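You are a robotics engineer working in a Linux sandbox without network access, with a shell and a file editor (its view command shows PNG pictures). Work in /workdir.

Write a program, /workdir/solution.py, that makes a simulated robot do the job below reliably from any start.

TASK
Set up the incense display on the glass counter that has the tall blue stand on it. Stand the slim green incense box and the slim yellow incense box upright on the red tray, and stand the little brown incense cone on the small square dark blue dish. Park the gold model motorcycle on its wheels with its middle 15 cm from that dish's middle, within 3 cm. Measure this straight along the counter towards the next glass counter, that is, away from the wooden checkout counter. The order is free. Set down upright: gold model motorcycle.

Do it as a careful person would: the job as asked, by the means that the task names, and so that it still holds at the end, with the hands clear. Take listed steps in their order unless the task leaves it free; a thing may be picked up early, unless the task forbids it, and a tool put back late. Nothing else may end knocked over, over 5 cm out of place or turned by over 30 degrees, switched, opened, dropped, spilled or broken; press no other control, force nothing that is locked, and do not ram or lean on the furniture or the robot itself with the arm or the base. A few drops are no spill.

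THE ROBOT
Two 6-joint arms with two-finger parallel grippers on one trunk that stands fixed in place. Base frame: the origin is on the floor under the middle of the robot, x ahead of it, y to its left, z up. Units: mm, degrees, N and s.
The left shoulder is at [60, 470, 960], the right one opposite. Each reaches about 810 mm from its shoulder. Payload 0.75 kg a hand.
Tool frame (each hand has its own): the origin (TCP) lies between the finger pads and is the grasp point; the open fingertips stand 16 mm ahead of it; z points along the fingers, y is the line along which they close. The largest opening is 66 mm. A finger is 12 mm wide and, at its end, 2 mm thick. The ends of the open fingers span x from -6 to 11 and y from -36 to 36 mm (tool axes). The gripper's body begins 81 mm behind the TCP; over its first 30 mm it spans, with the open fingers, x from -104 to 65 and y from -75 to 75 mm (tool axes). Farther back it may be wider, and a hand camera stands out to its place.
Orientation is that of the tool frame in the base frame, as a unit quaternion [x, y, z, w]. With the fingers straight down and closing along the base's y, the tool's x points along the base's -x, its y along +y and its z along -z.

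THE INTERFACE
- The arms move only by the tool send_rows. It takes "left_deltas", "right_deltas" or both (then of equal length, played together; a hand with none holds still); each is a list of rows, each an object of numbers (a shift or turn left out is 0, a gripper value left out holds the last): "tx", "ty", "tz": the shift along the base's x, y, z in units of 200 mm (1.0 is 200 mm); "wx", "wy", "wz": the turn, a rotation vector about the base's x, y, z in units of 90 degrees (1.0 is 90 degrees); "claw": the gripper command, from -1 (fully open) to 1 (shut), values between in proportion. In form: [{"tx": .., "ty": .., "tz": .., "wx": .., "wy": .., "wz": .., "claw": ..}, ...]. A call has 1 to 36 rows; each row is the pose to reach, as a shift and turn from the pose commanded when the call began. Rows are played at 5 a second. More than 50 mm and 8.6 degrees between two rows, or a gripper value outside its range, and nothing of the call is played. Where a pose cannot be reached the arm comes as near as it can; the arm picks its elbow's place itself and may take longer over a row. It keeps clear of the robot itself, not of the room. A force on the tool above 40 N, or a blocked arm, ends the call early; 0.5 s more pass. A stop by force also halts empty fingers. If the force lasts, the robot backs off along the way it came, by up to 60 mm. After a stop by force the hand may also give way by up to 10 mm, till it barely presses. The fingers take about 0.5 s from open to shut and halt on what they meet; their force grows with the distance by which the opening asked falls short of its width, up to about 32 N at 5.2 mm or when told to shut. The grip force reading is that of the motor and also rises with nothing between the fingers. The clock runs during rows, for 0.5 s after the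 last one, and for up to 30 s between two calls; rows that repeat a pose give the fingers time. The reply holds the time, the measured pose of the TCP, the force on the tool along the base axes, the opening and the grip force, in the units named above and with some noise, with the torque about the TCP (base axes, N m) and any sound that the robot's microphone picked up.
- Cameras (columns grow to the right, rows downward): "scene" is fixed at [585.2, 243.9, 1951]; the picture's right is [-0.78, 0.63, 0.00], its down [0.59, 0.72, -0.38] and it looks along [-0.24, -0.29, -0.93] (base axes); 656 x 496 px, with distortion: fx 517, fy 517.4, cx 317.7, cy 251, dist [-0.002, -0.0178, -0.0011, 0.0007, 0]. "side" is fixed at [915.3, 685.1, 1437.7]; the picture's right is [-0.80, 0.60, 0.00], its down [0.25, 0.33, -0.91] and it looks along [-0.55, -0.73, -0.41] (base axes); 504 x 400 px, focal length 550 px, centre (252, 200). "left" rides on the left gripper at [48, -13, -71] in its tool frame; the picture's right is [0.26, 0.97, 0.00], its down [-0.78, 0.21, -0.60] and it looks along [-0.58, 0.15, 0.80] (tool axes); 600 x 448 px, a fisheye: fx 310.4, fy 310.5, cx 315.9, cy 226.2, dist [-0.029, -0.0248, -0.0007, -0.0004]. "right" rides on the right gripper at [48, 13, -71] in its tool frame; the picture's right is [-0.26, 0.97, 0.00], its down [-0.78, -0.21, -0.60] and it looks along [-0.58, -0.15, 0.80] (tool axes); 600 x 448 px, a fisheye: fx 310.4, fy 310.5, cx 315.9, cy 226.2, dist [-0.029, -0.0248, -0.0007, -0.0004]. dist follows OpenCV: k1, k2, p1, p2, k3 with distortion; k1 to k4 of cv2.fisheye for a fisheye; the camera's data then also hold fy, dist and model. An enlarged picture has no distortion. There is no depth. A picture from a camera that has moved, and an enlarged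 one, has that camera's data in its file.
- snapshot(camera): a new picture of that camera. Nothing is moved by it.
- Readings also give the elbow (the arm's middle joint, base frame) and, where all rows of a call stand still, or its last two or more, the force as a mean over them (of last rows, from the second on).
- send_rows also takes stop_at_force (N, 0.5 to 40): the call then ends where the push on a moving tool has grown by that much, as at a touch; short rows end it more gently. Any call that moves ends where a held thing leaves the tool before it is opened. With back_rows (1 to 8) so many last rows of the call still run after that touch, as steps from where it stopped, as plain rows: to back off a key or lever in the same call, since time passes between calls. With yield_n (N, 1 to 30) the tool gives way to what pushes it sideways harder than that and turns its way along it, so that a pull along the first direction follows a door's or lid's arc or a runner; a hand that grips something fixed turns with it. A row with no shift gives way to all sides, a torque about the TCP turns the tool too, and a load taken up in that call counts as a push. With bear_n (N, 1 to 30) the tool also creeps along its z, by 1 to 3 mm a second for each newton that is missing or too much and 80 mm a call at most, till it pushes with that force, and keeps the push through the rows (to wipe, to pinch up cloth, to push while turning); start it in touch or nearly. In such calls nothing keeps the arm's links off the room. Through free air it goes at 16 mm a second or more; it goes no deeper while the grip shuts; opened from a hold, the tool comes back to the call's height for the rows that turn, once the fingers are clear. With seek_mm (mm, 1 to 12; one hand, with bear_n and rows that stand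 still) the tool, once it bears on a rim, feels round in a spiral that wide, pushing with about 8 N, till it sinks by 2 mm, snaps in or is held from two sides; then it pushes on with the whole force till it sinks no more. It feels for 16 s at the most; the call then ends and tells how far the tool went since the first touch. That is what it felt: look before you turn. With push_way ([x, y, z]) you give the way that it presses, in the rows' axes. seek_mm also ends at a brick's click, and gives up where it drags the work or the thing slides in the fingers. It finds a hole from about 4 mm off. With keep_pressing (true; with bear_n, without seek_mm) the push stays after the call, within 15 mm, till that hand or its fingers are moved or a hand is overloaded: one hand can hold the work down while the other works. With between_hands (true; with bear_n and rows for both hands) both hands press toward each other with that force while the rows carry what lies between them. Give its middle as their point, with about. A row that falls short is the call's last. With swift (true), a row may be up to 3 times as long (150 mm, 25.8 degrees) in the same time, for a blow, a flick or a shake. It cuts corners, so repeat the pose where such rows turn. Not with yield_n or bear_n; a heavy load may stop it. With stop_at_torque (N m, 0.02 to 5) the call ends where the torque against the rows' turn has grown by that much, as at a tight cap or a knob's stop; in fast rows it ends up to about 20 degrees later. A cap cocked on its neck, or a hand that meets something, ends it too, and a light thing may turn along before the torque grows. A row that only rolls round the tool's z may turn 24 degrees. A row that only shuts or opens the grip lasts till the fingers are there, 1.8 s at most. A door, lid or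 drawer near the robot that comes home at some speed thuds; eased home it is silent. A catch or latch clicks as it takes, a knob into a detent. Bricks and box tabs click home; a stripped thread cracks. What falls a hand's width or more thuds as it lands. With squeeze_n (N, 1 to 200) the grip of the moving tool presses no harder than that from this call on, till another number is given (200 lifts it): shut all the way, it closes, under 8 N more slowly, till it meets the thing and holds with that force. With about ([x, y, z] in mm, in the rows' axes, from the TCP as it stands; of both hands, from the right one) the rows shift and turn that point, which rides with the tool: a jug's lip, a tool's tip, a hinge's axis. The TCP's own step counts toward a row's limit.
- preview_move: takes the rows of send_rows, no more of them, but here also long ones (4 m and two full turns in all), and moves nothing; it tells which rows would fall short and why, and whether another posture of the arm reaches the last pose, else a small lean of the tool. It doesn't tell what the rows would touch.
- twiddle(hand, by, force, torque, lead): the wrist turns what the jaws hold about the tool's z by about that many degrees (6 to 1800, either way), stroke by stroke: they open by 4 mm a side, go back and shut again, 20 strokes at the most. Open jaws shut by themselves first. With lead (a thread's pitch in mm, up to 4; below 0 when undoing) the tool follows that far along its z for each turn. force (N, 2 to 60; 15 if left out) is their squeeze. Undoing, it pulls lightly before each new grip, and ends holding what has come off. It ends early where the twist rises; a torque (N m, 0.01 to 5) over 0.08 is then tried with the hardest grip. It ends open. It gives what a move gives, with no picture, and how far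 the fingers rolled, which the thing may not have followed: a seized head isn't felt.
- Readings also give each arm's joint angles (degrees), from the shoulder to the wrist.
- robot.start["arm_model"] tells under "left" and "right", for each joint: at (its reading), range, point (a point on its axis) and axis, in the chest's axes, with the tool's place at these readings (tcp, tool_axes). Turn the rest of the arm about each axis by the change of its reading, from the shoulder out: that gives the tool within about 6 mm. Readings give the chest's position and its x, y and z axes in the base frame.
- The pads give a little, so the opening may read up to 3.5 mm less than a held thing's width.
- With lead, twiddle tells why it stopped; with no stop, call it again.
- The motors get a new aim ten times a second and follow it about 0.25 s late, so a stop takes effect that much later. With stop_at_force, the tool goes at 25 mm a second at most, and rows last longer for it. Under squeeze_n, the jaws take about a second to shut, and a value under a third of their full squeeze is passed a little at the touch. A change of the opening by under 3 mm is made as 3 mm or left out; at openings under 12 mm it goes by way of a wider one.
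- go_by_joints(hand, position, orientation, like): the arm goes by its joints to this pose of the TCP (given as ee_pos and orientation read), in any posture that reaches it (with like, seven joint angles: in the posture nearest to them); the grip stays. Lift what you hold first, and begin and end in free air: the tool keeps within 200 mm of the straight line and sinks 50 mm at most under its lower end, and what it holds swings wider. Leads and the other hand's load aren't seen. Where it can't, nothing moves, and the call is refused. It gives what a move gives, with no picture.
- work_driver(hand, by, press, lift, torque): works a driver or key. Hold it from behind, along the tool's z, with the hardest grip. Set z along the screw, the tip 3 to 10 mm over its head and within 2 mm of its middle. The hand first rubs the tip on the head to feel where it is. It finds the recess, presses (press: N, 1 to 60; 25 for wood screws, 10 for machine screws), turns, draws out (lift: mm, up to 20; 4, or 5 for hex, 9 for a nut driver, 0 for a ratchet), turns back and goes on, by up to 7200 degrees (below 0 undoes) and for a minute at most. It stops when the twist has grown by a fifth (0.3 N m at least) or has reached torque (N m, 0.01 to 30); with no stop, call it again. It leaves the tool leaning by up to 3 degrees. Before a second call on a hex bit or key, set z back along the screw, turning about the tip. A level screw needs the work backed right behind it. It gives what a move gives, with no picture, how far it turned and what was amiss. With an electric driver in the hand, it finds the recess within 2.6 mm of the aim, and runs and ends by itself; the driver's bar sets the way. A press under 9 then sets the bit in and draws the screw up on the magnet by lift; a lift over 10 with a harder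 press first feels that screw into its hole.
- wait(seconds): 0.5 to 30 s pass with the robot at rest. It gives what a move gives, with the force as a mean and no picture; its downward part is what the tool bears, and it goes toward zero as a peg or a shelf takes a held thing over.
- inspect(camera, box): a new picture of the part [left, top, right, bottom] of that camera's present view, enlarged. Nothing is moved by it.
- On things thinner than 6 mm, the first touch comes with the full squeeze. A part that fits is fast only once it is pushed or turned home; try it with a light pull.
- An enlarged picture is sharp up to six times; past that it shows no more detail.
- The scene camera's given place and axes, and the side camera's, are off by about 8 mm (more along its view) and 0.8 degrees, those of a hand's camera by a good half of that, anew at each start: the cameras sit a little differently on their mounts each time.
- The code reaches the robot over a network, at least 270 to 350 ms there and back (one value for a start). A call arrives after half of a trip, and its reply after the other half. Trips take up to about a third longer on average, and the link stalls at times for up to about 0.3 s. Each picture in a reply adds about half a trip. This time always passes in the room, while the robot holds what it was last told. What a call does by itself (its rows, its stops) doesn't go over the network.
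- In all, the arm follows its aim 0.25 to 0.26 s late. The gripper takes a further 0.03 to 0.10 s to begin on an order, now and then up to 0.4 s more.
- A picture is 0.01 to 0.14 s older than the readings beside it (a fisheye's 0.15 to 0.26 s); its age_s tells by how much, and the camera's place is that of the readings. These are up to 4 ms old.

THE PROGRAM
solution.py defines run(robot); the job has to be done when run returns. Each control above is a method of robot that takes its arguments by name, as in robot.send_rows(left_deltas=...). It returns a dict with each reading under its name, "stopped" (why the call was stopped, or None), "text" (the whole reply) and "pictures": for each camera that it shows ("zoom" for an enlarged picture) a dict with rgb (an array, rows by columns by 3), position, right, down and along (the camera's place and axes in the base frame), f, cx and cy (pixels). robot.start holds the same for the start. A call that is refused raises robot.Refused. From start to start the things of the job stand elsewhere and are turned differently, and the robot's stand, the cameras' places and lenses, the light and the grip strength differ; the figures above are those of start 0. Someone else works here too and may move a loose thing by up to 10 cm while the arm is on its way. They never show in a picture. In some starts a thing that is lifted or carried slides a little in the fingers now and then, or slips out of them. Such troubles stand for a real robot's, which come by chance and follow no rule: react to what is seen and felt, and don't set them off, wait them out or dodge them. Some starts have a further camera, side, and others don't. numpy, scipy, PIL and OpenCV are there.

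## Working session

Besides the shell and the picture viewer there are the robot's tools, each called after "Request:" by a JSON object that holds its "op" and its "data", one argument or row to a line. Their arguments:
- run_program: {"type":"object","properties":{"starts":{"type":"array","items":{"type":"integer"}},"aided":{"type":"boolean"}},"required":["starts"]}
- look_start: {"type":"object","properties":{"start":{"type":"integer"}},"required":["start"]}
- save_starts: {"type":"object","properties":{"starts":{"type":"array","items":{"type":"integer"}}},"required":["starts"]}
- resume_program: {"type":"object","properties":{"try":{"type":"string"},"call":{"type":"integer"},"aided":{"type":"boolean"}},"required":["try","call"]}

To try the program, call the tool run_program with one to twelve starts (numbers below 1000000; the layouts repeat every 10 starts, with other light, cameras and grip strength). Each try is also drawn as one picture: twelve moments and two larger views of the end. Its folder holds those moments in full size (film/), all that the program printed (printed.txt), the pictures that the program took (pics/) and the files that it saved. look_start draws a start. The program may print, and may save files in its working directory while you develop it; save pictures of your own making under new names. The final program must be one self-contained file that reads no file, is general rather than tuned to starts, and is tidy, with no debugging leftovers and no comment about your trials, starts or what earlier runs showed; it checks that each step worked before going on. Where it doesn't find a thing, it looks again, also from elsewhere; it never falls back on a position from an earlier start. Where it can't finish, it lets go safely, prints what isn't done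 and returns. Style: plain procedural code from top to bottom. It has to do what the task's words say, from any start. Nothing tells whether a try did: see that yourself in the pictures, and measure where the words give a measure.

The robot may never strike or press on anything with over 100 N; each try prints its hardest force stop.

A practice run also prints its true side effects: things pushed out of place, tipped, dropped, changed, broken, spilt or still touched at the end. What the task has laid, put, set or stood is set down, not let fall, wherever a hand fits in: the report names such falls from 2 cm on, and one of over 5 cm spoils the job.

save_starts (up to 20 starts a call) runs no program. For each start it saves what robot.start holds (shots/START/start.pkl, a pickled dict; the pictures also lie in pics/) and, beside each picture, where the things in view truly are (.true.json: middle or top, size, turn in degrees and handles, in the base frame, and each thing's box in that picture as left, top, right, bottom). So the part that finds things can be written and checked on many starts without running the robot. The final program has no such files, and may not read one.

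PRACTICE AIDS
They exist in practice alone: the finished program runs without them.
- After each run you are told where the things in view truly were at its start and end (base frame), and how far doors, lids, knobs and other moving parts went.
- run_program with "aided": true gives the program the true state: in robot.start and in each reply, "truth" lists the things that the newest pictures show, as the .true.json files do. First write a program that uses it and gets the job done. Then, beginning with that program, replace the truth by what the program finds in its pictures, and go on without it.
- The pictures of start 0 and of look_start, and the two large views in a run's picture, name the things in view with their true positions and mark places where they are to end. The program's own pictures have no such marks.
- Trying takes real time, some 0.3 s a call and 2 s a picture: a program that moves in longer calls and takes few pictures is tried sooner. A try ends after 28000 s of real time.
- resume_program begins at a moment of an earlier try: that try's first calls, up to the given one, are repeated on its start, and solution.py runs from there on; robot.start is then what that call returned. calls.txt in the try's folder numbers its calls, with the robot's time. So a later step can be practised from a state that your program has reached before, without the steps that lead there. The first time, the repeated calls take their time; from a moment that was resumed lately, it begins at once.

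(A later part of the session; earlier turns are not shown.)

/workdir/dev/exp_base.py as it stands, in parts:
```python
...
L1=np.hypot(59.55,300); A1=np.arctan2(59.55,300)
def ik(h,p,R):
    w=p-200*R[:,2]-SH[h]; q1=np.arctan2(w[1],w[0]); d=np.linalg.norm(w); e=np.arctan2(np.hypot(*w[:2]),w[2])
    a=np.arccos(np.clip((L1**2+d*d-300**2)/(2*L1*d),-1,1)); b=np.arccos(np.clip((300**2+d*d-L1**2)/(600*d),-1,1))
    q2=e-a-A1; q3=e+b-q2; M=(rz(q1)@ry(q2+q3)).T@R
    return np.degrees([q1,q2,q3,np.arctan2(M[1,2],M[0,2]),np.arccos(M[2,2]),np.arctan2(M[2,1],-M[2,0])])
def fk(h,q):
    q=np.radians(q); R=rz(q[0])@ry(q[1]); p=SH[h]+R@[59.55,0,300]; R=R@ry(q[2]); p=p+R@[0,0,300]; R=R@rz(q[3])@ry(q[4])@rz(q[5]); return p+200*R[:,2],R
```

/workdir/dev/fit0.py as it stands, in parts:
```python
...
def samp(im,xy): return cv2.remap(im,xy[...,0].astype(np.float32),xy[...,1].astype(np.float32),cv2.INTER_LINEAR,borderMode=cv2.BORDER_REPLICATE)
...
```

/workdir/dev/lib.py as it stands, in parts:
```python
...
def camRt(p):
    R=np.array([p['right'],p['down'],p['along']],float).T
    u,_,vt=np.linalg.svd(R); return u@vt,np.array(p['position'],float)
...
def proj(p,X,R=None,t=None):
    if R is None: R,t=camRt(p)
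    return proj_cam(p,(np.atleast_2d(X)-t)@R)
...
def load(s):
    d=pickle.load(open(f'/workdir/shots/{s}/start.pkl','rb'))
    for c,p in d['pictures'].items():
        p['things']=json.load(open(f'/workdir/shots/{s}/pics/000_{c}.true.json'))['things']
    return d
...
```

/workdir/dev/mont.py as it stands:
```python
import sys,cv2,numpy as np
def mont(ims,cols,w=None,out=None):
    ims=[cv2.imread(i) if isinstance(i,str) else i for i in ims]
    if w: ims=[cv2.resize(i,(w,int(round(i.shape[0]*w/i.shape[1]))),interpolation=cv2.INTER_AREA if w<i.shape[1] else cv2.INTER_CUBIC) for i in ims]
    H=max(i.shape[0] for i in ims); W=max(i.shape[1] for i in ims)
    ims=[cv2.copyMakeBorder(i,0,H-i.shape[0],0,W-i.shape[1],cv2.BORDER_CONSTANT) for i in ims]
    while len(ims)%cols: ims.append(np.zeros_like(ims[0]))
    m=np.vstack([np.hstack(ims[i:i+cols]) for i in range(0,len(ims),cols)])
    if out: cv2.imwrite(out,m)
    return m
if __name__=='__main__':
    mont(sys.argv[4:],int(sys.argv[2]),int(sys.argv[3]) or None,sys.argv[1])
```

View /workdir/v/a.png

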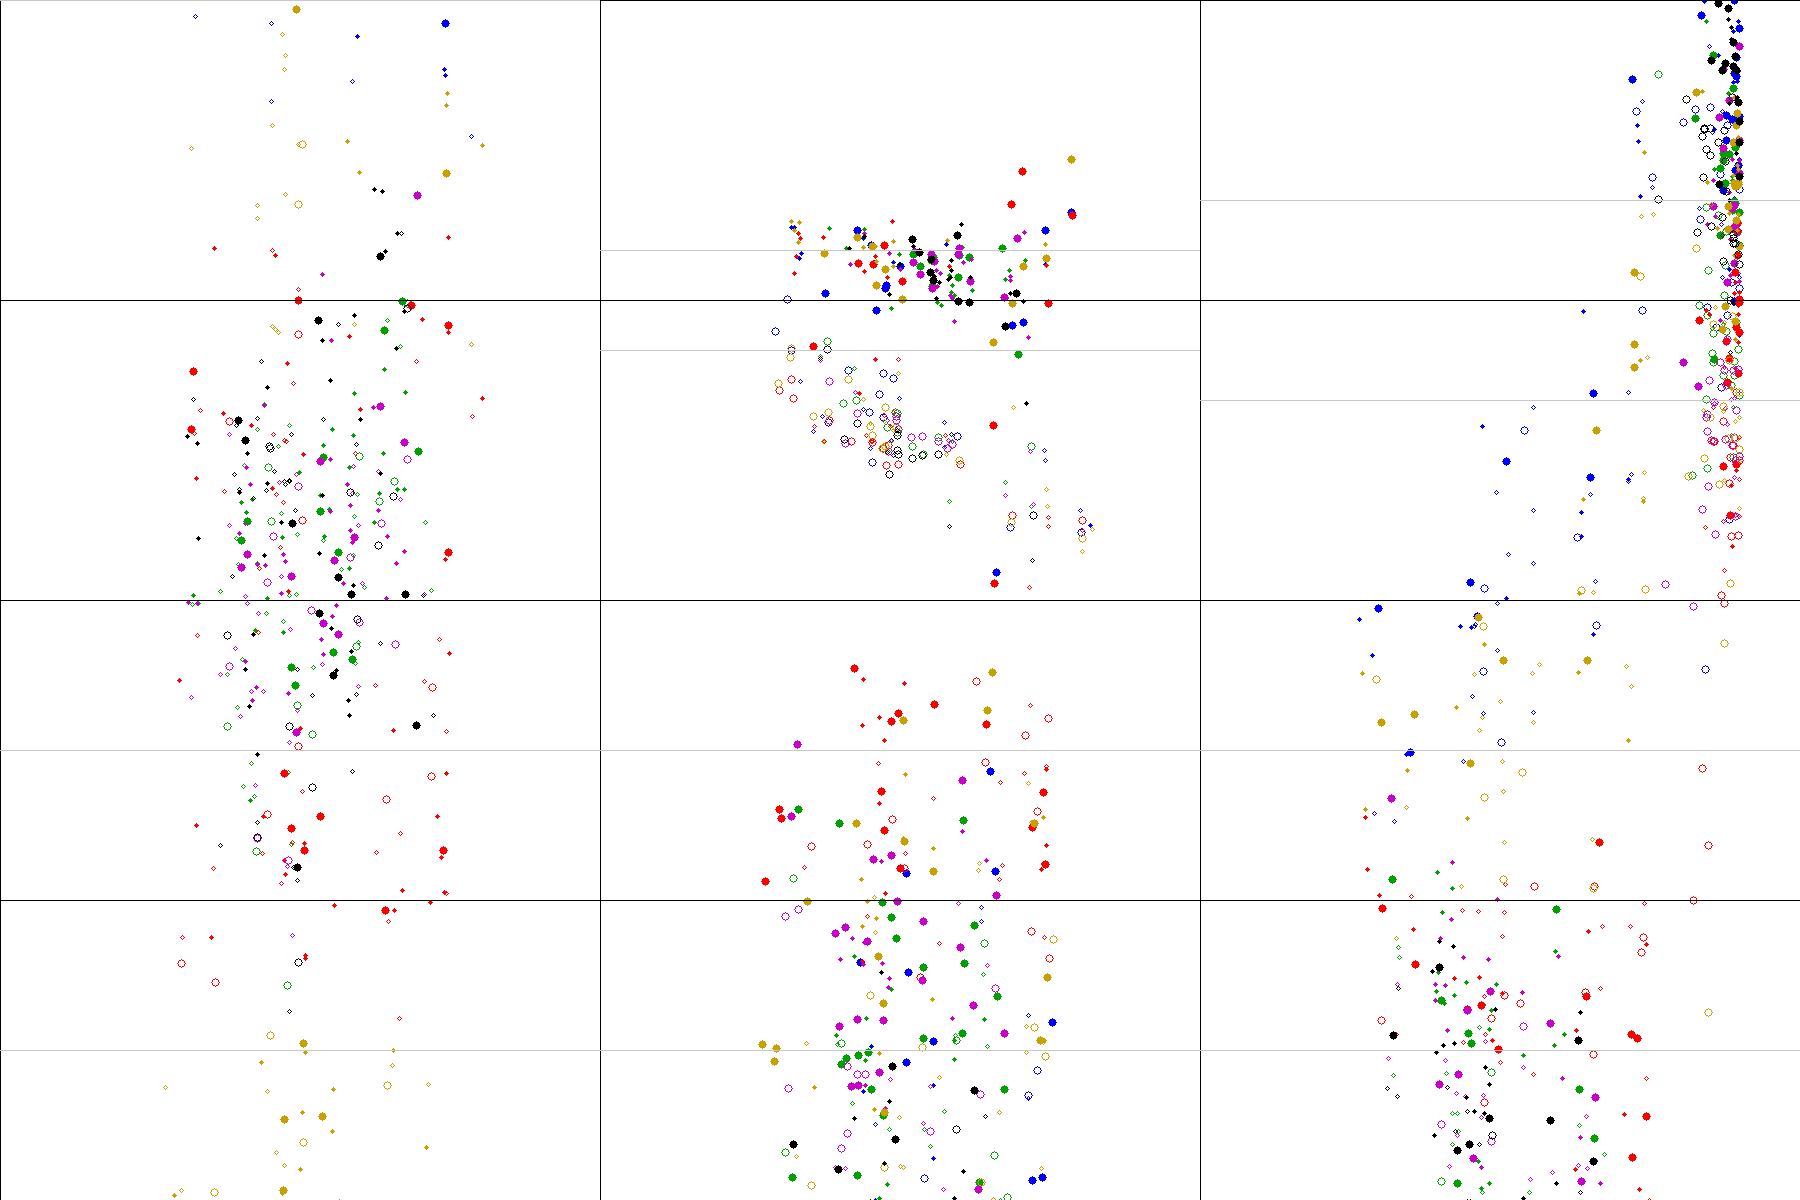

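```bash
cd /workdir/dev && cat > fr.py <<'EOF'
import json,numpy as np,cv2,sys
from exp_base import *
from scipy.optimize import least_squares
np.set_printoptions(precision=2,suppress=True,linewidth=170)
img=np.full((1200,1800,3),255,np.uint8)
for si,s in enumerate((0,3,16)):
  D=json.load(open(f'../runs/007_start{s}/fr.json'))
  for hi,h in enumerate(('right','left')):
    d=[e for e in D if e['h']==h]; C0=np.array([e['cmd'] for e in d]); M=np.array([e['meas'] for e in d])
    P=[fk(h,c) for c in C0]
    q=np.radians(M); re=L1*np.sin(q[:,1]+A1); rf=300*np.sin(q[:,1]+q[:,2]); rt=200*np.sin(q[:,1]+q[:,2]+q[:,4])
    X=np.array([re+rf,re+rf+.4*rt,rf+.5*rt,rt,rt,rt]).T
    dm=np.diff(M,axis=0); ok=np.abs(dm)>[.15,.4,.4,.3,.3,.3]
    def offs(x):
        Q=Rot.from_rotvec(x[3:6],degrees=True).as_matrix()
        return (np.array([ik(h,p+x[:3],R@Q) for p,R in P])-M)[1:]
    def res(x):
        off=offs(x); sg=np.sign(dm)
        pred=sg*x[6:12]; pred[:,1]=sg[:,1]*(x[7]*X[1:,1]/500+x[14])+x[12]*X[1:,1]/500; pred[:,2]+=x[13]; pred[:,4]+=x[15]
        return np.r_[(off-pred)[ok]/.1,x[:3]/10,x[3:6]/1]
    r=least_squares(res,np.zeros(16),loss='soft_l1'); print(s,h,r.x,np.median(np.abs(r.fun)))
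    off=offs(r.x)
    for j in range(6):
        x0,y0=(j%3)*600,(j//3)*600
        for a,b,c in zip(X[1:,j],off[:,j],dm[:,j]):
            if abs(c)<.15: continue
            sc=[600,100,200,300,300,300][j]
            col=[(255,0,0),(0,160,0),(0,0,255),(200,0,200),(0,160,200),(0,0,0)][si*2+hi]
            cv2.circle(img,(int(x0+a*[.95,.9,1.4,2.8,2.8,2.8][j]),int(y0+300-b*sc)),4 if abs(c)>2 else 2,col,-1 if c>0 else 1)
        cv2.line(img,(x0,y0+300),(x0+600,y0+300),(0,0,0),1); cv2.rectangle(img,(x0,y0),(x0+600,y0+600),(0,0,0),1)
        cv2.line(img,(x0,y0+300-sc//2),(x0+600,y0+300-sc//2),(200,200,200),1);cv2.line(img,(x0,y0+300+sc//2),(x0+600,y0+300+sc//2),(200,200,200),1)
cv2.imwrite('../v/a.png',img)
EOF
python3 fr.py; grep -c . ../runs/007_start3/calls.txt; sed -n 1,8p ../runs/007_start3/calls.txt
```

```text
0 right [-2.   -2.79  7.34 -1.1  -0.32 -0.    0.1   1.17  0.42  0.06  0.21  0.17 -1.43 -0.03 -0.04 -0.18] 1.4991668520966415
0 left [-1.52  2.13  9.22  0.82 -0.75 -0.09  0.13  0.99  0.44  0.04  0.19  0.18 -1.36 -0.74  0.09  0.17] 1.4661578110528117
3 right [-1.93 -1.21  0.61  0.05 -0.31  0.09  0.08  0.95  0.42  0.04  0.13  0.02 -1.54  0.05  0.27 -0.05] 1.5792989771700818
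3 left [-1.71  2.73  2.66  0.69 -0.27 -0.1   0.12  0.55  0.54  0.07  0.22  0.18 -1.54  0.26  0.46 -0.32] 1.576855151644252
16 right [-1.08 -1.33  5.16 -0.68 -0.47 -0.04  0.14  1.46  0.63  0.09  0.25  0.17 -1.21 -0.43 -0.1   0.03] 1.3565337792342633
16 left [-2.03  2.71  9.81  1.13 -0.44  0.01  0.12  0.8   0.42  0.09  0.25  0.16 -1.36 -0.44  0.38  0.05] 1.1664085435811702
160
1 1.5 s send_rows
2 3.1 s send_rows
3 5.9 s send_rows
4 8.6 s send_rows
5 13.8 s send_rows
6 15.2 s send_rows
7 16.6 s send_rows
8 17.8 s send_rows
```

View /workdir/v/a.png

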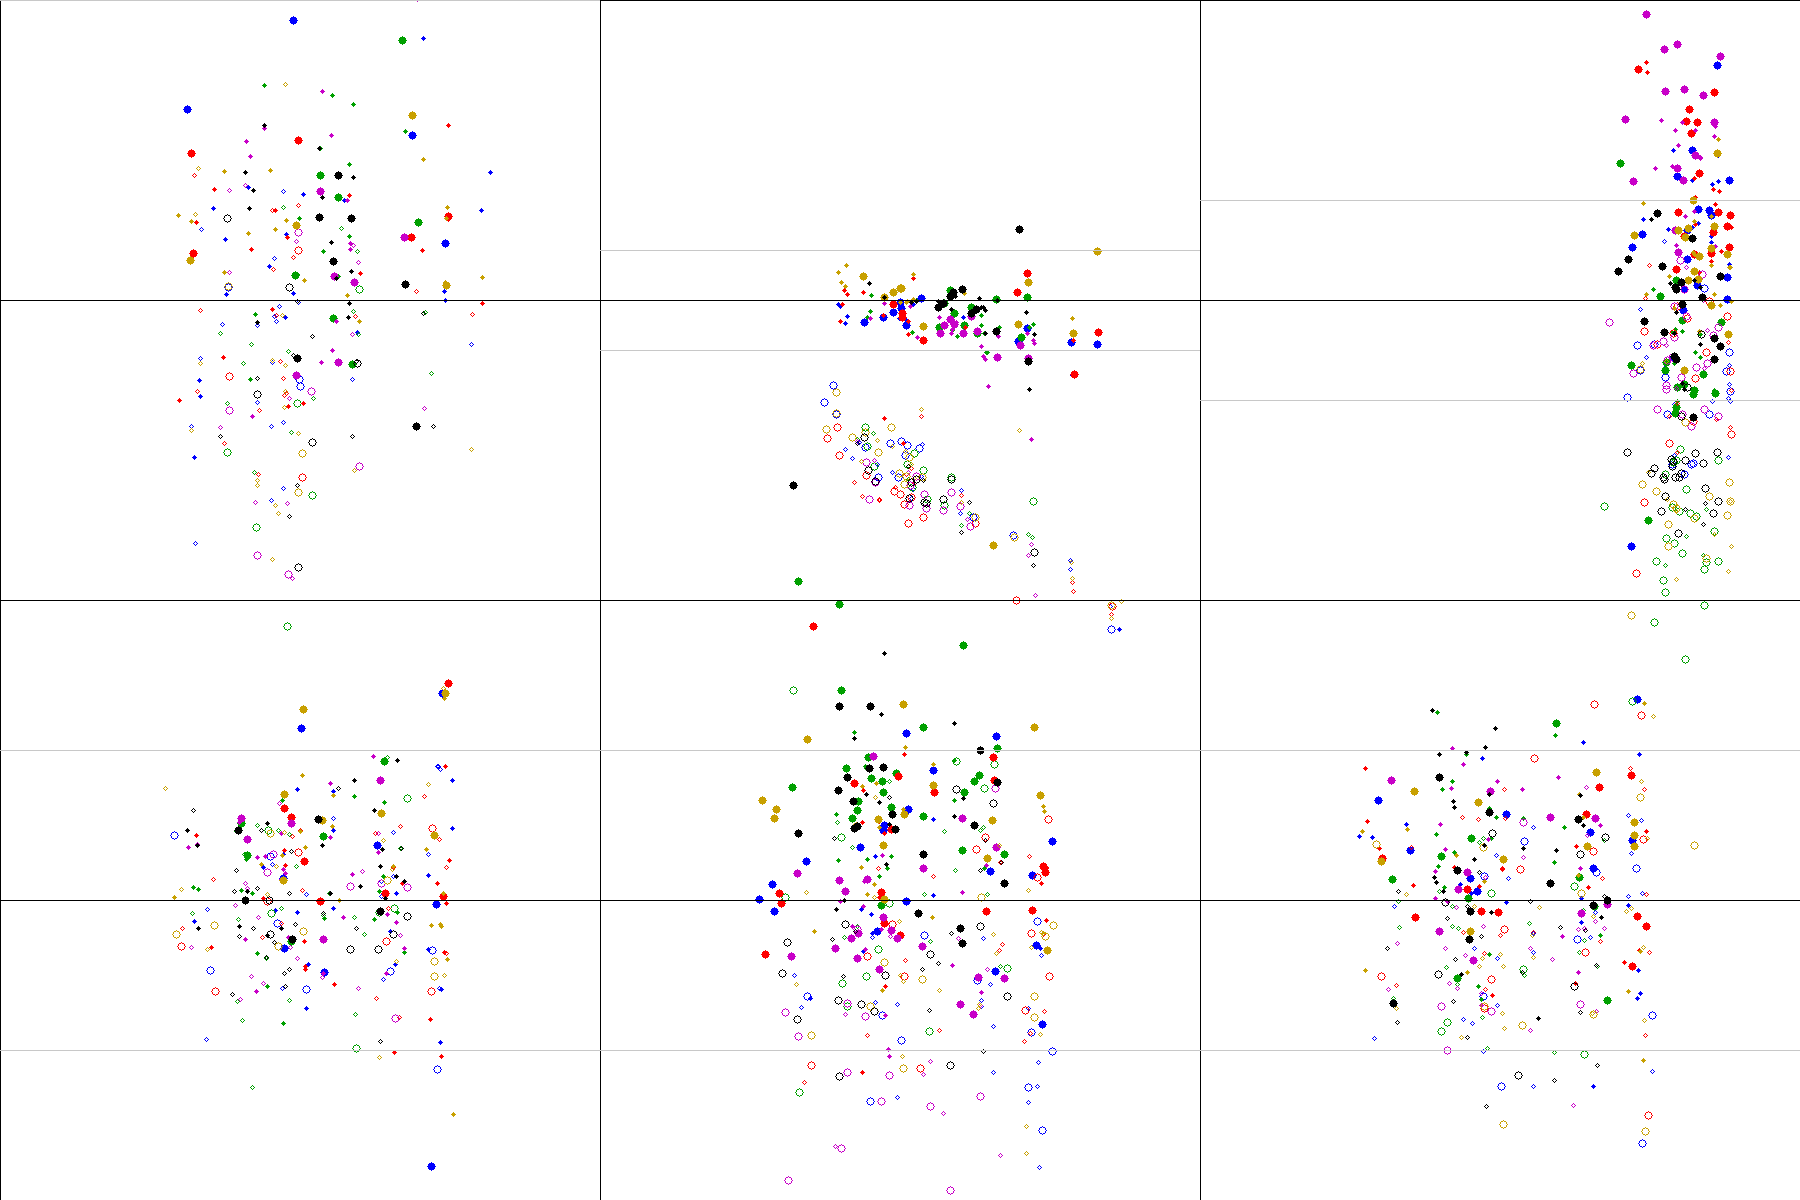

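```bash
cd /workdir/dev && cat > fr2.py <<'EOF'
import json,numpy as np,cv2,sys
from exp_base import *
np.set_printoptions(precision=2,suppress=True,linewidth=170,formatter={'float':lambda x:'%6.2f'%x})
for s,h in ((0,'left'),(3,'left')):
    d=[e for e in json.load(open(f'../runs/007_start{s}/fr.json')) if e['h']==h]; C=np.array([e['cmd'] for e in d]); M=np.array([e['meas'] for e in d])
    for i in range(1,32): print(i,C[i]-C[i-1],C[i]-M[i])
EOF
python3 fr2.py; grep -n "preview" -r ../runs/*/calls.txt | head -3; cat ../runs/002_start0/printed.txt | cut -c1-600 | head -30
```

```text
1 [ -0.69  -0.19  -4.86  -0.26   4.86   0.48] [ -0.43   0.11  -0.17   1.04  -0.21  -0.45]
2 [ -0.08  -0.11   2.94  -0.56  -1.72   0.73] [ -0.32  -0.14   0.32   0.79  -0.45  -0.17]
3 [  0.23   4.47  -9.75   0.30   4.43  -0.32] [ -0.12   0.42  -0.84   1.09   0.27  -0.48]
4 [  0.01   1.07  -2.73  -0.06   1.47   0.13] [ -0.11   0.09  -0.03   1.03  -0.45  -0.33]
5 [ 10.50 -19.59  28.13  -7.91   2.03  14.16] [ -0.64  -1.13   0.58   1.26  -0.63  -0.48]
6 [ -0.76   0.06  -3.45  -0.30   1.65  -0.20] [ -0.91  -1.13   0.42   1.29  -1.07  -0.96]
7 [ -0.21  -0.95   0.19  -0.19   0.77   0.29] [ -0.79  -1.52   0.58   1.02  -0.99  -0.42]
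8 [ -0.02   1.42  -3.12   0.28   2.55  -0.34] [ -0.54  -0.07   0.15   0.89  -0.72  -0.35]
9 [ -0.39   1.73  -2.25   0.41   0.15  -0.86] [ -0.88  -0.09   0.46   1.36  -0.95  -1.03]
10 [-13.59 -10.58  21.52   6.67  -6.92 -12.18] [ -0.92  -1.01   1.06   1.26  -1.21  -1.14]
11 [ -0.25  -0.12  -0.40  -0.01   0.26   0.04] [ -0.83  -0.69   0.54   1.16  -0.68  -0.82]
12 [  0.53   0.89  -3.95   0.11   2.80  -0.19] [ -0.38   0.21  -0.16   1.13  -0.52  -0.77]
13 [  0.19   0.42   5.90   0.06  -6.55  -0.14] [ -0.55   0.58   0.76   1.29  -1.08  -1.05]
14 [  0.90   1.91  -3.39  -0.90   1.21   1.89] [ -0.17   0.71  -0.38   0.95  -0.40  -0.27]
15 [  4.00  39.80 -63.28  -1.35  31.45   3.26] [ -0.25  -0.54   1.13   0.99  -0.93   0.07]
16 [ -0.21  -0.64   4.85   0.20  -5.16  -0.49] [ -0.45  -1.12   2.14   1.24  -1.59  -0.19]
17 [  0.17  -2.57   5.04  -0.04  -2.35   0.17] [ -0.26  -2.07   0.91   1.17  -0.84  -0.04]
18 [ -0.61  -1.75   6.80   0.79  -5.64  -1.96] [ -0.48  -1.47  -0.30   1.02   0.07  -0.59]
19 [ -0.62   3.06  -8.23   0.33   6.13  -0.82] [ -0.37   0.39  -0.88   0.99   0.30  -0.16]
20 [ -4.80 -29.08  37.52   3.19 -14.31  -6.75] [ -0.72  -1.46   0.66   1.20  -0.48  -0.94]
21 [ -0.21  -3.22   4.91  -0.93  -1.01   1.79] [ -0.39  -1.32   0.70   0.64  -0.48   0.09]
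22 [ -0.14   0.50  -0.68   0.02   0.19  -0.04] [ -0.47  -0.88   0.15   1.20  -0.45  -0.31]
23 [  0.52   2.81  -5.89  -0.26   2.12   0.77] [ -0.29   0.46  -0.31   0.95  -0.19  -0.32]
24 [  0.14   7.00  -9.39  -0.00   4.28  -0.22] [ -0.22   0.40  -0.50   0.90   0.25  -0.34]
25 [  9.29   0.58  17.41 -11.58 -39.88  17.40] [ -0.60   0.15   0.44   1.99  -0.99  -1.57]
26 [  0.10  -0.80   1.80  -0.32  -0.86   0.46] [ -0.54  -0.67   0.43   1.85  -1.00  -1.39]
27 [ -0.11   1.34  -7.02   0.50   5.69  -0.77] [ -0.51   0.05  -0.11   1.37  -0.63  -0.85]
28 [  0.67   0.49  -7.68   1.19   8.49  -1.61] [ -0.28   0.24  -0.38   1.37  -0.32  -1.03]
29 [ -0.08   0.41  -0.31   0.13  -0.28  -0.20] [ -0.38   0.07  -0.12   1.57  -0.74  -1.29]
30 [ -9.02 -13.01  16.74   6.03   5.95  -7.44] [ -0.68  -1.14   0.45   1.48  -0.22  -1.02]
31 [ -0.05  -0.10   0.51   0.29  -0.97  -0.52] [ -0.58  -1.12   0.62   1.21  -0.77  -1.07]
1 [ -0.69  -0.19  -4.86  -0.26   4.86   0.48] [ -0.28   0.30  -1.17   0.51   0.40   0.07]
2 [ -0.08  -0.11   2.94  -0.56  -1.72   0.73] [ -0.30   0.21  -0.10   0.71  -0.01  -0.19]
3 [  0.23   4.47  -9.75   0.30   4.43  -0.32] [ -0.16   0.19  -0.59   0.95  -0.16  -0.57]
4 [  0.01   1.07  -2.73  -0.06   1.47   0.13] [ -0.22   0.41  -1.05   1.06   0.23  -0.59]
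5 [ 10.50 -19.59  28.13  -7.91   2.03  14.16] [ -0.72  -1.21   0.09   1.21   0.14  -0.86]
6 [ -0.76   0.06  -3.45  -0.30   1.65  -0.20] [ -1.06  -1.11  -0.31   1.39  -0.58  -0.93]
7 [ -0.21  -0.95   0.19  -0.19   0.77   0.29] [ -0.94  -1.21  -0.18   1.13  -0.21  -0.66]
8 [ -0.02   1.42  -3.12   0.28   2.55  -0.34] [ -0.82   0.16  -0.40   1.15  -0.40  -0.65]
9 [ -0.39   1.73  -2.25   0.41   0.15  -0.86] [ -0.74   0.46  -0.57   1.13  -0.70  -0.47]
10 [-13.59 -10.58  21.52   6.67  -6.92 -12.18] [ -0.90  -1.13   0.47   1.15  -0.56  -1.12]
11 [ -0.25  -0.12  -0.40  -0.01   0.26   0.04] [ -0.81  -0.92   0.01   1.00  -0.30  -0.89]
12 [  0.53   0.89  -3.95   0.11   2.80  -0.19] [ -0.67   0.01  -0.20   1.07  -0.40  -1.05]
13 [  0.19   0.42   5.90   0.06  -6.55  -0.14] [ -0.50   0.31   0.37   1.25  -0.58  -1.10]
14 [  0.90   1.91  -3.39  -0.90   1.21   1.89] [ -0.18   0.66  -0.80   0.69  -0.22  -0.19]
15 [  4.00  39.80 -63.28  -1.35  31.45   3.26] [  0.17   0.62  -1.42   0.68   0.28   0.34]
16 [ -0.21  -0.64   4.85   0.20  -5.16  -0.49] [ -0.03  -0.38  -0.31   0.83  -0.03  -0.21]
17 [  0.17  -2.57   5.04  -0.04  -2.35   0.17] [  0.13  -1.51  -0.43   0.83  -0.05  -0.02]
18 [ -0.61  -1.75   6.80   0.79  -5.64  -1.96] [ -0.33  -2.04   0.47   0.99  -0.63  -0.53]
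19 [ -0.62   3.06  -8.23   0.33   6.13  -0.82] [ -0.49   0.68  -1.53   0.99   0.52  -0.28]
20 [ -4.80 -29.08  37.52   3.19 -14.31  -6.75] [ -0.52  -1.37   0.91   1.11  -0.83  -0.75]
21 [ -0.21  -3.22   4.91  -0.93  -1.01   1.79] [ -0.29  -1.16   0.76   0.84  -0.89  -0.33]
22 [ -0.14   0.50  -0.68   0.02   0.19  -0.04] [ -0.43  -0.66   0.06   0.86  -0.68  -0.38]
23 [  0.52   2.81  -5.89  -0.26   2.12   0.77] [  0.02   0.31  -0.51   0.55  -0.13   0.13]
24 [  0.14   7.00  -9.39  -0.00   4.28  -0.22] [ -0.07   0.46  -0.66   0.59  -0.11  -0.28]
25 [  9.29   0.58  17.41 -11.58 -39.88  17.40] [ -0.40  -0.22   1.27   1.47  -1.50  -1.17]
26 [  0.10  -0.80   1.80  -0.32  -0.86   0.46] [ -0.32  -0.99   0.80   1.33  -1.06  -0.95]
27 [ -0.11   1.34  -7.02   0.50   5.69  -0.77] [ -0.40   0.28  -0.55   1.16  -0.44  -1.10]
28 [  0.67   0.49  -7.68   1.19   8.49  -1.61] [ -0.34   0.04  -0.70   1.12   0.01  -1.16]
29 [ -0.08   0.41  -0.31   0.13  -0.28  -0.20] [ -0.39   0.01  -0.54   1.20  -0.31  -0.87]
30 [ -9.02 -13.01  16.74   6.03   5.95  -7.44] [ -0.31  -1.30   0.46   0.92  -0.07  -0.42]
31 [ -0.05  -0.10   0.51   0.29  -0.97  -0.52] [ -0.29  -1.29   0.58   0.82  -0.75  -0.56]
../runs/002_start0/calls.txt:12:12 9.4 s preview_move
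dict_keys(['stopped', 'text', 'time_s', 'left_ee_pos', 'left_orientation', 'left_wrist_force', 'left_ft_torque', 'left_grip_width', 'left_grasp_force', 'left_joint angles', 'left_elbow', 'right_ee_pos', 'right_orientation', 'right_wrist_force', 'right_ft_torque', 'right_grip_width', 'right_grasp_force', 'right_joint angles', 'right_elbow', 'chest position', 'chest axes', 'truth', 'pictures', 'arm_model'])
<class 'list'> [{'name': 'incense box', 'centre': [339.0, -208.0, 1005.0], 'size': [40.0, 40.0, 140.0], 'yaw': 29.0, 'tilt': 0, 'foot_top_z': [935.0, 1075.0]}, {'name': 'rolling tray', 'top': [646.0, -81.0, 939.0], 'size': [254.0, 164.0], 'yaw': 77.0}, {'name': 'incense box', 'centre': [346.0, -37.0, 1005.0], 'size': [40.0, 40.0, 140.0], 'yaw': 131.0, 'tilt': 0, 'foot_top_z': [935.0, 1075.0]}, {'name': 'incense cone', 'centre': [360.0, 167.0, 951.0], 'size': [18.0, 18.0, 32.0], 'yaw': 28.0, 'tilt': 0, 'foot_top_z': [935.0, 967.0]}, {'name': 'incense dish', 'top': [526.0, 130.0, 939.0], 'size':
1.0860416889190674 [357, 350, 467, 460] {'position': array([ 585.2,  243.9, 1951. ]), 'right': array([-0.7756,  0.6313,  0.    ]), 'down': array([ 0.5851,  0.7188, -0.3755]), 'along': array([-0.2371, -0.2912, -0.9268]), 'f': 2348.8, 'cx': -101.1, 'cy': -450.0, 'age_s': 0.058, 'rgb': (502, 656, 3)}
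1.448301076889038 [342, 308, 422, 388] {'position': array([ 585.2,  243.9, 1951. ]), 'right': array([-0.7756,  0.6313,  0.    ]), 'down': array([ 0.5851,  0.7188, -0.3755]), 'along': array([-0.2371, -0.2912, -0.9268]), 'f': 3238.2, 'cx': -74.9, 'cy': -356.9, 'age_s': 0.036, 'rgb': (502, 656, 3)}
1.520150899887085 [264, 349, 344, 429] {'position': array([ 585.2,  243.9, 1951. ]), 'right': array([-0.7756,  0.6313,  0.    ]), 'down': array([ 0.5851,  0.7188, -0.3755]), 'along': array([-0.2371, -0.2912, -0.9268]), 'f': 3234.8, 'cx': 413.8, 'cy': -613.4, 'age_s': 0.091, 'rgb': (502, 656, 3)}
1.6403343677520752 [271, 207, 371, 307] {'position': array([ 585.2,  243.9, 1951. ]), 'right': array([-0.7756,  0.6313,  0.    ]), 'down': array([ 0.5851,  0.7188, -0.3755]), 'along': array([-0.2371, -0.2912, -0.9268]), 'f': 2594.9, 'cx': 311.5, 'cy': 220.7, 'age_s': 0.075, 'rgb': (502, 656, 3)}
1.6106746196746826 [89, 242, 289, 442] {'position': array([ 585.2,  243.9, 1951. ]), 'right': array([-0.7756,  0.6313,  0.    ]), 'down': array([ 0.5851,  0.7188, -0.3755]), 'along': array([-0.2371, -0.2912, -0.9268]), 'f': 1291.5, 'cx': 650.8, 'cy': 22.3, 'age_s': 0.073, 'rgb': (502, 656, 3)}
1.409456729888916 [344, 220, 504, 380] {'position': array([ 585.2,  243.9, 1951. ]), 'right': array([-0.7756,  0.6313,  0.    ]), 'down': array([ 0.5851,  0.7188, -0.3755]), 'along': array([-0.2371, -0.2912, -0.9268]), 'f': 1619.1, 'cx': -5.2, 'cy': 97.0, 'age_s': 0.034, 'rgb': (502, 656, 3)}
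3.13 times; it has an f, cx and cy of its own
dict_keys(['stopped', 'text', '3.13 times; it has an f, cx and cy of its own', 'truth', 'pictures'])
{'position': array([ 263.,  156., 1206.]), 'right': array([-0.254 ,  0.9672,  0.0119]), 'down': array([0.7803, 0.1976, 0.5934]), 'along': array([ 0.5715,  0.16  , -0.8049]), 'f': 507.0, 'cx': 339.3, 'cy': 380.0, 'age_s': 0.179, 'rgb': (600, 600, 3)}
3.3650906085968018 time_s: 6.6
left_ee_pos: [310.5, 171.7, 1187.3]
left_orientation: [-0.001, 1.0, 0.004, -0.003]
left_wrist_force: [-9.5, 13.2, -16.1]
left_ft_torque: [-0.28, -0.07, 0.01]
left_grip_width: 66.0
left_grasp_force: 0.0
left_joint angles: [50.0, 14.3, 0.0, 45.5, 0.0, 120.7, 50.0]
left_elbow: [144.9, 368.8, 1235.8]
right_ee_pos: [280.6, -76.1, 1132.3]
right_orientation: [0.0, 1.0, -0.008, -0.002]
right_wrist_force: [8.3, 13.8, 13.8]
right_ft_torque: [-0.33, 0.28, 0.0]
right_grip_width: 66.0
right_grasp_force: 0.0
right_joint angles: [60.8, 25.4, 0.0, 39.7, -0.2, 115.8, 60.7]
right_elbow: [149.1, -311.2, 1206.0]
left joints allow a turn about the tool's z of: [220.0, -120.0]
chest position: [-0.1, -0.0, 959.9]
```

```bash
cd /workdir/dev && cat > f2.py <<'EOF'
from manh import *
from mont import mont
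D=pickle.load(open('../v/fing.pkl','rb'))
def mount(d,h):
    p=d['pictures'][h]; R,t=camRt(p); Q=Rot.from_quat(d[h+'_orientation']).as_matrix(); return Q.T@R,Q.T@(t-d[h+'_ee_pos'])
for s in (0,2,3,7):
    for h in ('left','right'): m=mount(load(s),h); print(s,h,m[1],m[0].T.ravel().round(3))
d=load(2)
ims=[]
for h in ('right','left'):
    p=d['pictures'][h]; R,t=mount(d,h)
    for k,w in enumerate((66,44,22,0)):
        im=(255*(D[h,k]/255)**.5).astype(np.uint8); im=cv2.resize(im[120:270,200:470],None,fx=3,fy=3,interpolation=cv2.INTER_CUBIC)
        for sg in (1,-1):
            for u in proj(p,np.array([[x,sg*w/2,z] for x in(-6,0,6) for z in (16,0)],float),R,t):
                cv2.circle(im,tuple(((u-[200,120]+.5)*3-.5).round().astype(int)),2,(0,0,255),-1)
        if k!=2: ims.append(im)
mont([ims[i] for i in (0,3,1,4,2,5)],2,None,'../v/a.png')
EOF
python3 f2.py
```

```text
0 left [ 48.64 -13.79 -70.75] [ 0.26  0.97 -0.   -0.78  0.2  -0.6  -0.58  0.15  0.8 ]
0 right [ 47.63  13.91 -70.82] [-0.26  0.97 -0.   -0.78 -0.21 -0.6  -0.58 -0.15  0.8 ]
2 left [ 48.6  -13.43 -70.32] [ 0.26  0.97  0.   -0.78  0.21 -0.6  -0.58  0.15  0.8 ]
2 right [ 48.02  13.79 -70.55] [-0.25  0.97  0.   -0.78 -0.2  -0.6  -0.58 -0.15  0.8 ]
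3 left [ 48.34 -13.63 -70.73] [ 0.26  0.97 -0.   -0.78  0.2  -0.6  -0.58  0.15  0.8 ]
3 right [ 47.84  14.15 -70.45] [-0.26  0.97 -0.   -0.77 -0.21 -0.6  -0.58 -0.15  0.8 ]
7 left [ 48.68 -13.64 -70.52] [ 0.26  0.97 -0.   -0.78  0.2  -0.6  -0.58  0.15  0.8 ]
7 right [ 47.81  13.84 -70.79] [-0.26  0.97  0.   -0.78 -0.2  -0.6  -0.58 -0.15  0.8 ]
```

View /workdir/v/a.png

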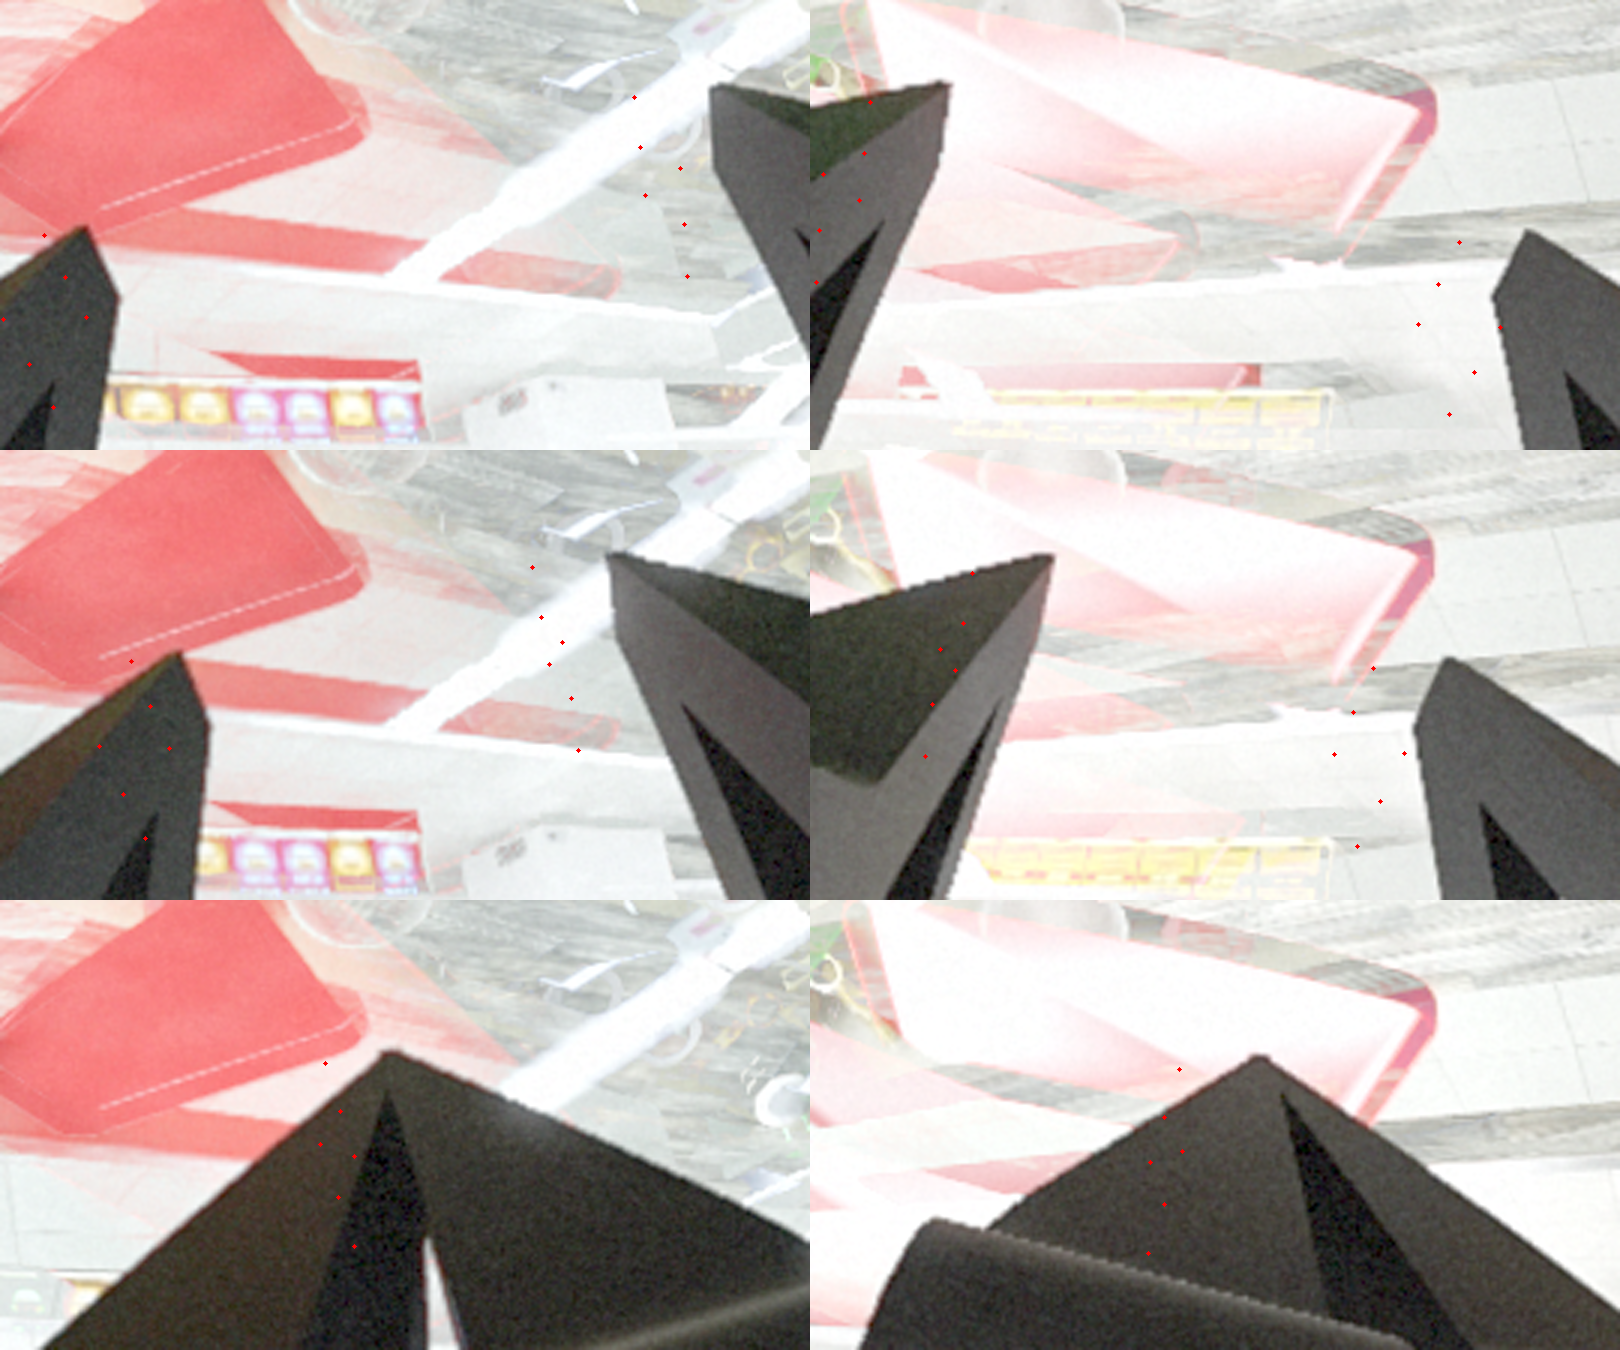

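```bash
cd /workdir/dev && cat > f3.py <<'EOF'
from manh import *
from mont import mont
D=pickle.load(open('../v/fing.pkl','rb'))
def mount(d,h):
    p=d['pictures'][h]; R,t=camRt(p); Q=Rot.from_quat(d[h+'_orientation']).as_matrix(); return Q.T@R,Q.T@(t-d[h+'_ee_pos'])
def pts(V,w,n=(12,4,12)):
    P=[];T=[];S=[]
    for sg in (1,-1):
        W=(V+[0,w/2,0])*[1,sg,1]
        for i in range(3):
            if w<1 and i: continue
            a=((np.arange(n[i])+.7)/(n[i]+.4))[:,None]; P.append(W[i]*(1-a)+W[i+1]*a); T.append(0*a+W[i+1]-W[i]); S.append(np.full(n[i],sg))
    return np.vstack(P),np.vstack(T),np.concatenate(S)
def geo(v,V,x):
    P,T,S=pts(V,v['w']); R=Rot.from_rotvec(x[3:],degrees=True).as_matrix()@v['R']; t=v['t']+x[:3]
    u=proj(v['p'],P,R,t); tg=proj(v['p'],P+.01*T,R,t)-u; n=np.c_[-tg[:,1],tg[:,0]]*S[:,None]; return u,n/np.linalg.norm(n,axis=1)[:,None]
def find(v,u,n,L):
    s=np.arange(-L-3,L+3.1,.5); g=samp(v['g'],u[:,None]+s[None,:,None]*n[:,None]); lg=np.log(g+10)
    sc=lg[:,8:]-lg[:,:-8]; b=(sc-.1*np.abs(s[4:-4])/L).argmax(1); ok=(sc[np.arange(len(u)),b]>.4); e=u+s[4:-4][b][:,None]*n
    s2=np.arange(-3,3.01,.25); c=samp(v['g'],e[:,None]+s2[None,:,None]*n[:,None]); ci,co=c[:,:3].mean(1),c[:,-3:].mean(1)
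    al=(c-co[:,None])/(ci-co-1e-6)[:,None]; e=e+(np.clip(al,0,1).mean(1)*6.25-3.125)[:,None]*n
    return e,ok&(ci<75)
def view(d,h,im,w,key):
    R,t=mount(d,h); return dict(p=d['pictures'][h],R=R,t=t,g=cv2.GaussianBlur(im.mean(2).astype(np.float32),(0,0),.7),w=w,key=key,im=im)
d=load(2); VS=[view(d,h,D[h,k],w,(2,h)) for h in ('right','left') for k,w in enumerate((66,44,22,0))]
V=np.array([[12,13,-22],[7,1,16],[-3,0,16],[-16,0,-22.]]); X={(2,'right'):np.array([0,-7,0,0,0,0.]),(2,'left'):np.array([0,-8,0,0,0,0.])}
def solve(V,X,VS,Ls):
    keys=list(X); free=[0,1,3,4,5,6,8,9]
    for L in Ls:
        E=[]
        for v in VS: u,n=geo(v,V,X[v['key']]); E.append((*find(v,u,n,L),n))
        def un(z):
            W=V.copy().ravel(); W[free]=z[:8]; return W.reshape(4,3),dict(zip(keys,z[8:].reshape(-1,6)))
        def res(z):
            W,Y=un(z); return np.concatenate([((geo(v,W,Y[v['key']])[0]-e)*n).sum(1)[ok]/.7 for v,(e,ok,n) in zip(VS,E)]+[Y[k]/[4,4,4,.4,.4,.4] for k in keys])
        r=least_squares(res,np.r_[V.ravel()[free],np.ravel([X[k] for k in keys])],loss='soft_l1',max_nfev=12); V,X=un(r.x)
        print(L,V.ravel(),np.median(np.abs(r.fun))*.7)
    return V,X
V,X=solve(V,X,VS,(20,12,6,3,3)); print(X)
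for s in STARTS[:14]:
    if s==2: continue
    d=load(s)
    for h in ('left','right'):
        v=view(d,h,d['pictures'][h]['rgb'][...,::-1],66,(s,h)); best=(-9,)
        lg=np.log(v['g']+10)
        for x in np.mgrid[-10:10.1:1,-12:12.1:1,-8:8.1:4].reshape(3,-1).T:
            u,n=geo(v,V,np.r_[x,0,0,0]); c=samp(lg,np.stack([u+3*n,u-3*n])); sc=np.clip(c[0]-c[1],-.3,.8).mean()
            if sc>best[0]: best=(sc,x)
        X[s,h]=np.r_[best[1],0,0,0]; VS.append(v)
V,X=solve(V,X,VS,(6,3,3))
for k in X: print(k,X[k])
A=np.array(list(X.values())); print(A.mean(0),A.std(0))
ims=[]
for v in VS[:3]+VS[8:11]:
    im=(255*(v['im']/255)**.6).astype(np.uint8).copy()
    for a,n in zip(*geo(v,V,X[v['key']])): cv2.line(im,tuple(a.round().astype(int)),tuple((a+5*n).round().astype(int)),(255,0,255),1)
    ims.append(im)
mont(ims,3,None,'../v/a.png')
EOF
time python3 f3.py
```

```text
20 [ 13.65  15.15 -22.     5.53   0.43  15.69  -2.47   0.    14.83 -11.39   0.   -22.  ] 0.8334215031645472
12 [ 20.54  19.5  -22.     8.89  -0.06  30.17  -1.63   0.    30.66 -10.24   0.   -22.  ] 0.5586618220530482
6 [ 16.97  14.88 -22.     9.06  -0.28  14.75  -1.61   0.    15.23  -6.75   0.   -22.  ] 0.5869812596515419
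3 [ 17.82  16.1  -22.     8.98  -0.21  18.94  -1.64   0.    19.37  -7.71   0.   -22.  ] 0.5039445257227606
3 [ 15.8   12.4  -22.     8.93  -0.21   9.55  -1.63   0.     9.9   -6.45   0.   -22.  ] 0.49162495759214714
{(2, 'right'): array([ 0.58, -7.81, -2.49, -0.33,  0.04, -0.16]), (2, 'left'): array([-0.58, -4.77, -8.38,  1.64, -0.07,  0.6 ])}
6 [ 15.91  12.33 -22.     9.49  -0.54   9.21  -1.42   0.    10.35  -7.18   0.   -22.  ] 0.350977460570562
3 [ 18.59  14.46 -22.    10.28  -0.19  16.46  -0.29   0.    17.09  -7.02   0.   -22.  ] 0.22456388539302807
3 [ 18.31  13.98 -22.    10.31  -0.21  15.3   -0.31   0.    15.94  -6.83   0.   -22.  ] 0.26212408278752886
(2, 'right') [ 1.11 -8.21  2.98 -0.53  0.58 -0.28]
(2, 'left') [ 0.05 -3.78 -2.97  2.18  0.41  0.8 ]
(0, 'left') [-2.28  5.99  1.86  0.92 -0.12  0.29]
(0, 'right') [ 4.09 -3.15 -4.85 -1.72 -0.16 -0.99]
(1, 'left') [-0.13  5.94  4.09  0.48 -0.2   0.8 ]
(1, 'right') [ 2.09 -8.27 -0.65 -0.77 -0.08 -1.56]
(3, 'left') [2.12 1.24 2.43 2.58 0.45 1.02]
(3, 'right') [-3.42 -4.82  2.26 -2.   -0.34 -1.61]
(4, 'left') [-0.    5.98  1.84  1.02  0.03  0.52]
(4, 'right') [ 1.59 -7.09  7.63 -1.95 -0.18 -2.25]
(5, 'left') [-4.29  0.53  4.07  2.09 -0.13 -0.07]
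(5, 'right') [ 2.44 -5.02 -2.02 -2.11  0.38 -0.14]
(6, 'left') [-9.63  8.72  2.52  0.45 -0.94  0.24]
(6, 'right') [ 5.42 -8.08  0.79 -0.81  0.37  0.04]
(7, 'left') [-2.15  3.46  3.66  1.57  0.04  0.84]
(7, 'right') [ 0.83 -4.72  5.2  -1.03  0.59 -0.59]
(8, 'left') [ 0.65  5.38 -5.35  1.49  0.05  0.66]
(8, 'right') [ 7.03 -4.08 -2.08 -1.58  0.13 -0.9 ]
(9, 'left') [-0.07  2.43 -5.27  1.61  0.61  0.8 ]
(9, 'right') [ 1.17 -6.34  6.28 -1.16  0.31 -0.62]
(10, 'left') [ 3.76  8.36  0.22  1.01 -0.1   1.49]
(10, 'right') [-0.38 -4.46  7.54 -1.37 -0.27 -0.75]
(11, 'left') [-2.56  4.14  1.35  1.19  0.14  0.59]
(11, 'right') [-1.83 -2.79 -4.25 -2.11  0.06 -1.26]
(12, 'left') [-4.69  0.62  2.1   1.52 -0.67  1.08]
(12, 'right') [-3.21 -5.02  1.56 -1.92 -0.71 -0.59]
(13, 'left') [-3.05  1.34  0.59  1.77 -0.09  0.13]
(13, 'right') [ 2.63 -6.65 -0.89 -0.86 -0.02 -1.41]
[-0.1  -1.01  1.09 -0.    0.   -0.13] [3.39 5.32 3.56 1.53 0.38 0.94]
real	0m38.398s
user	0m41.600s
sys	0m0.222s
```

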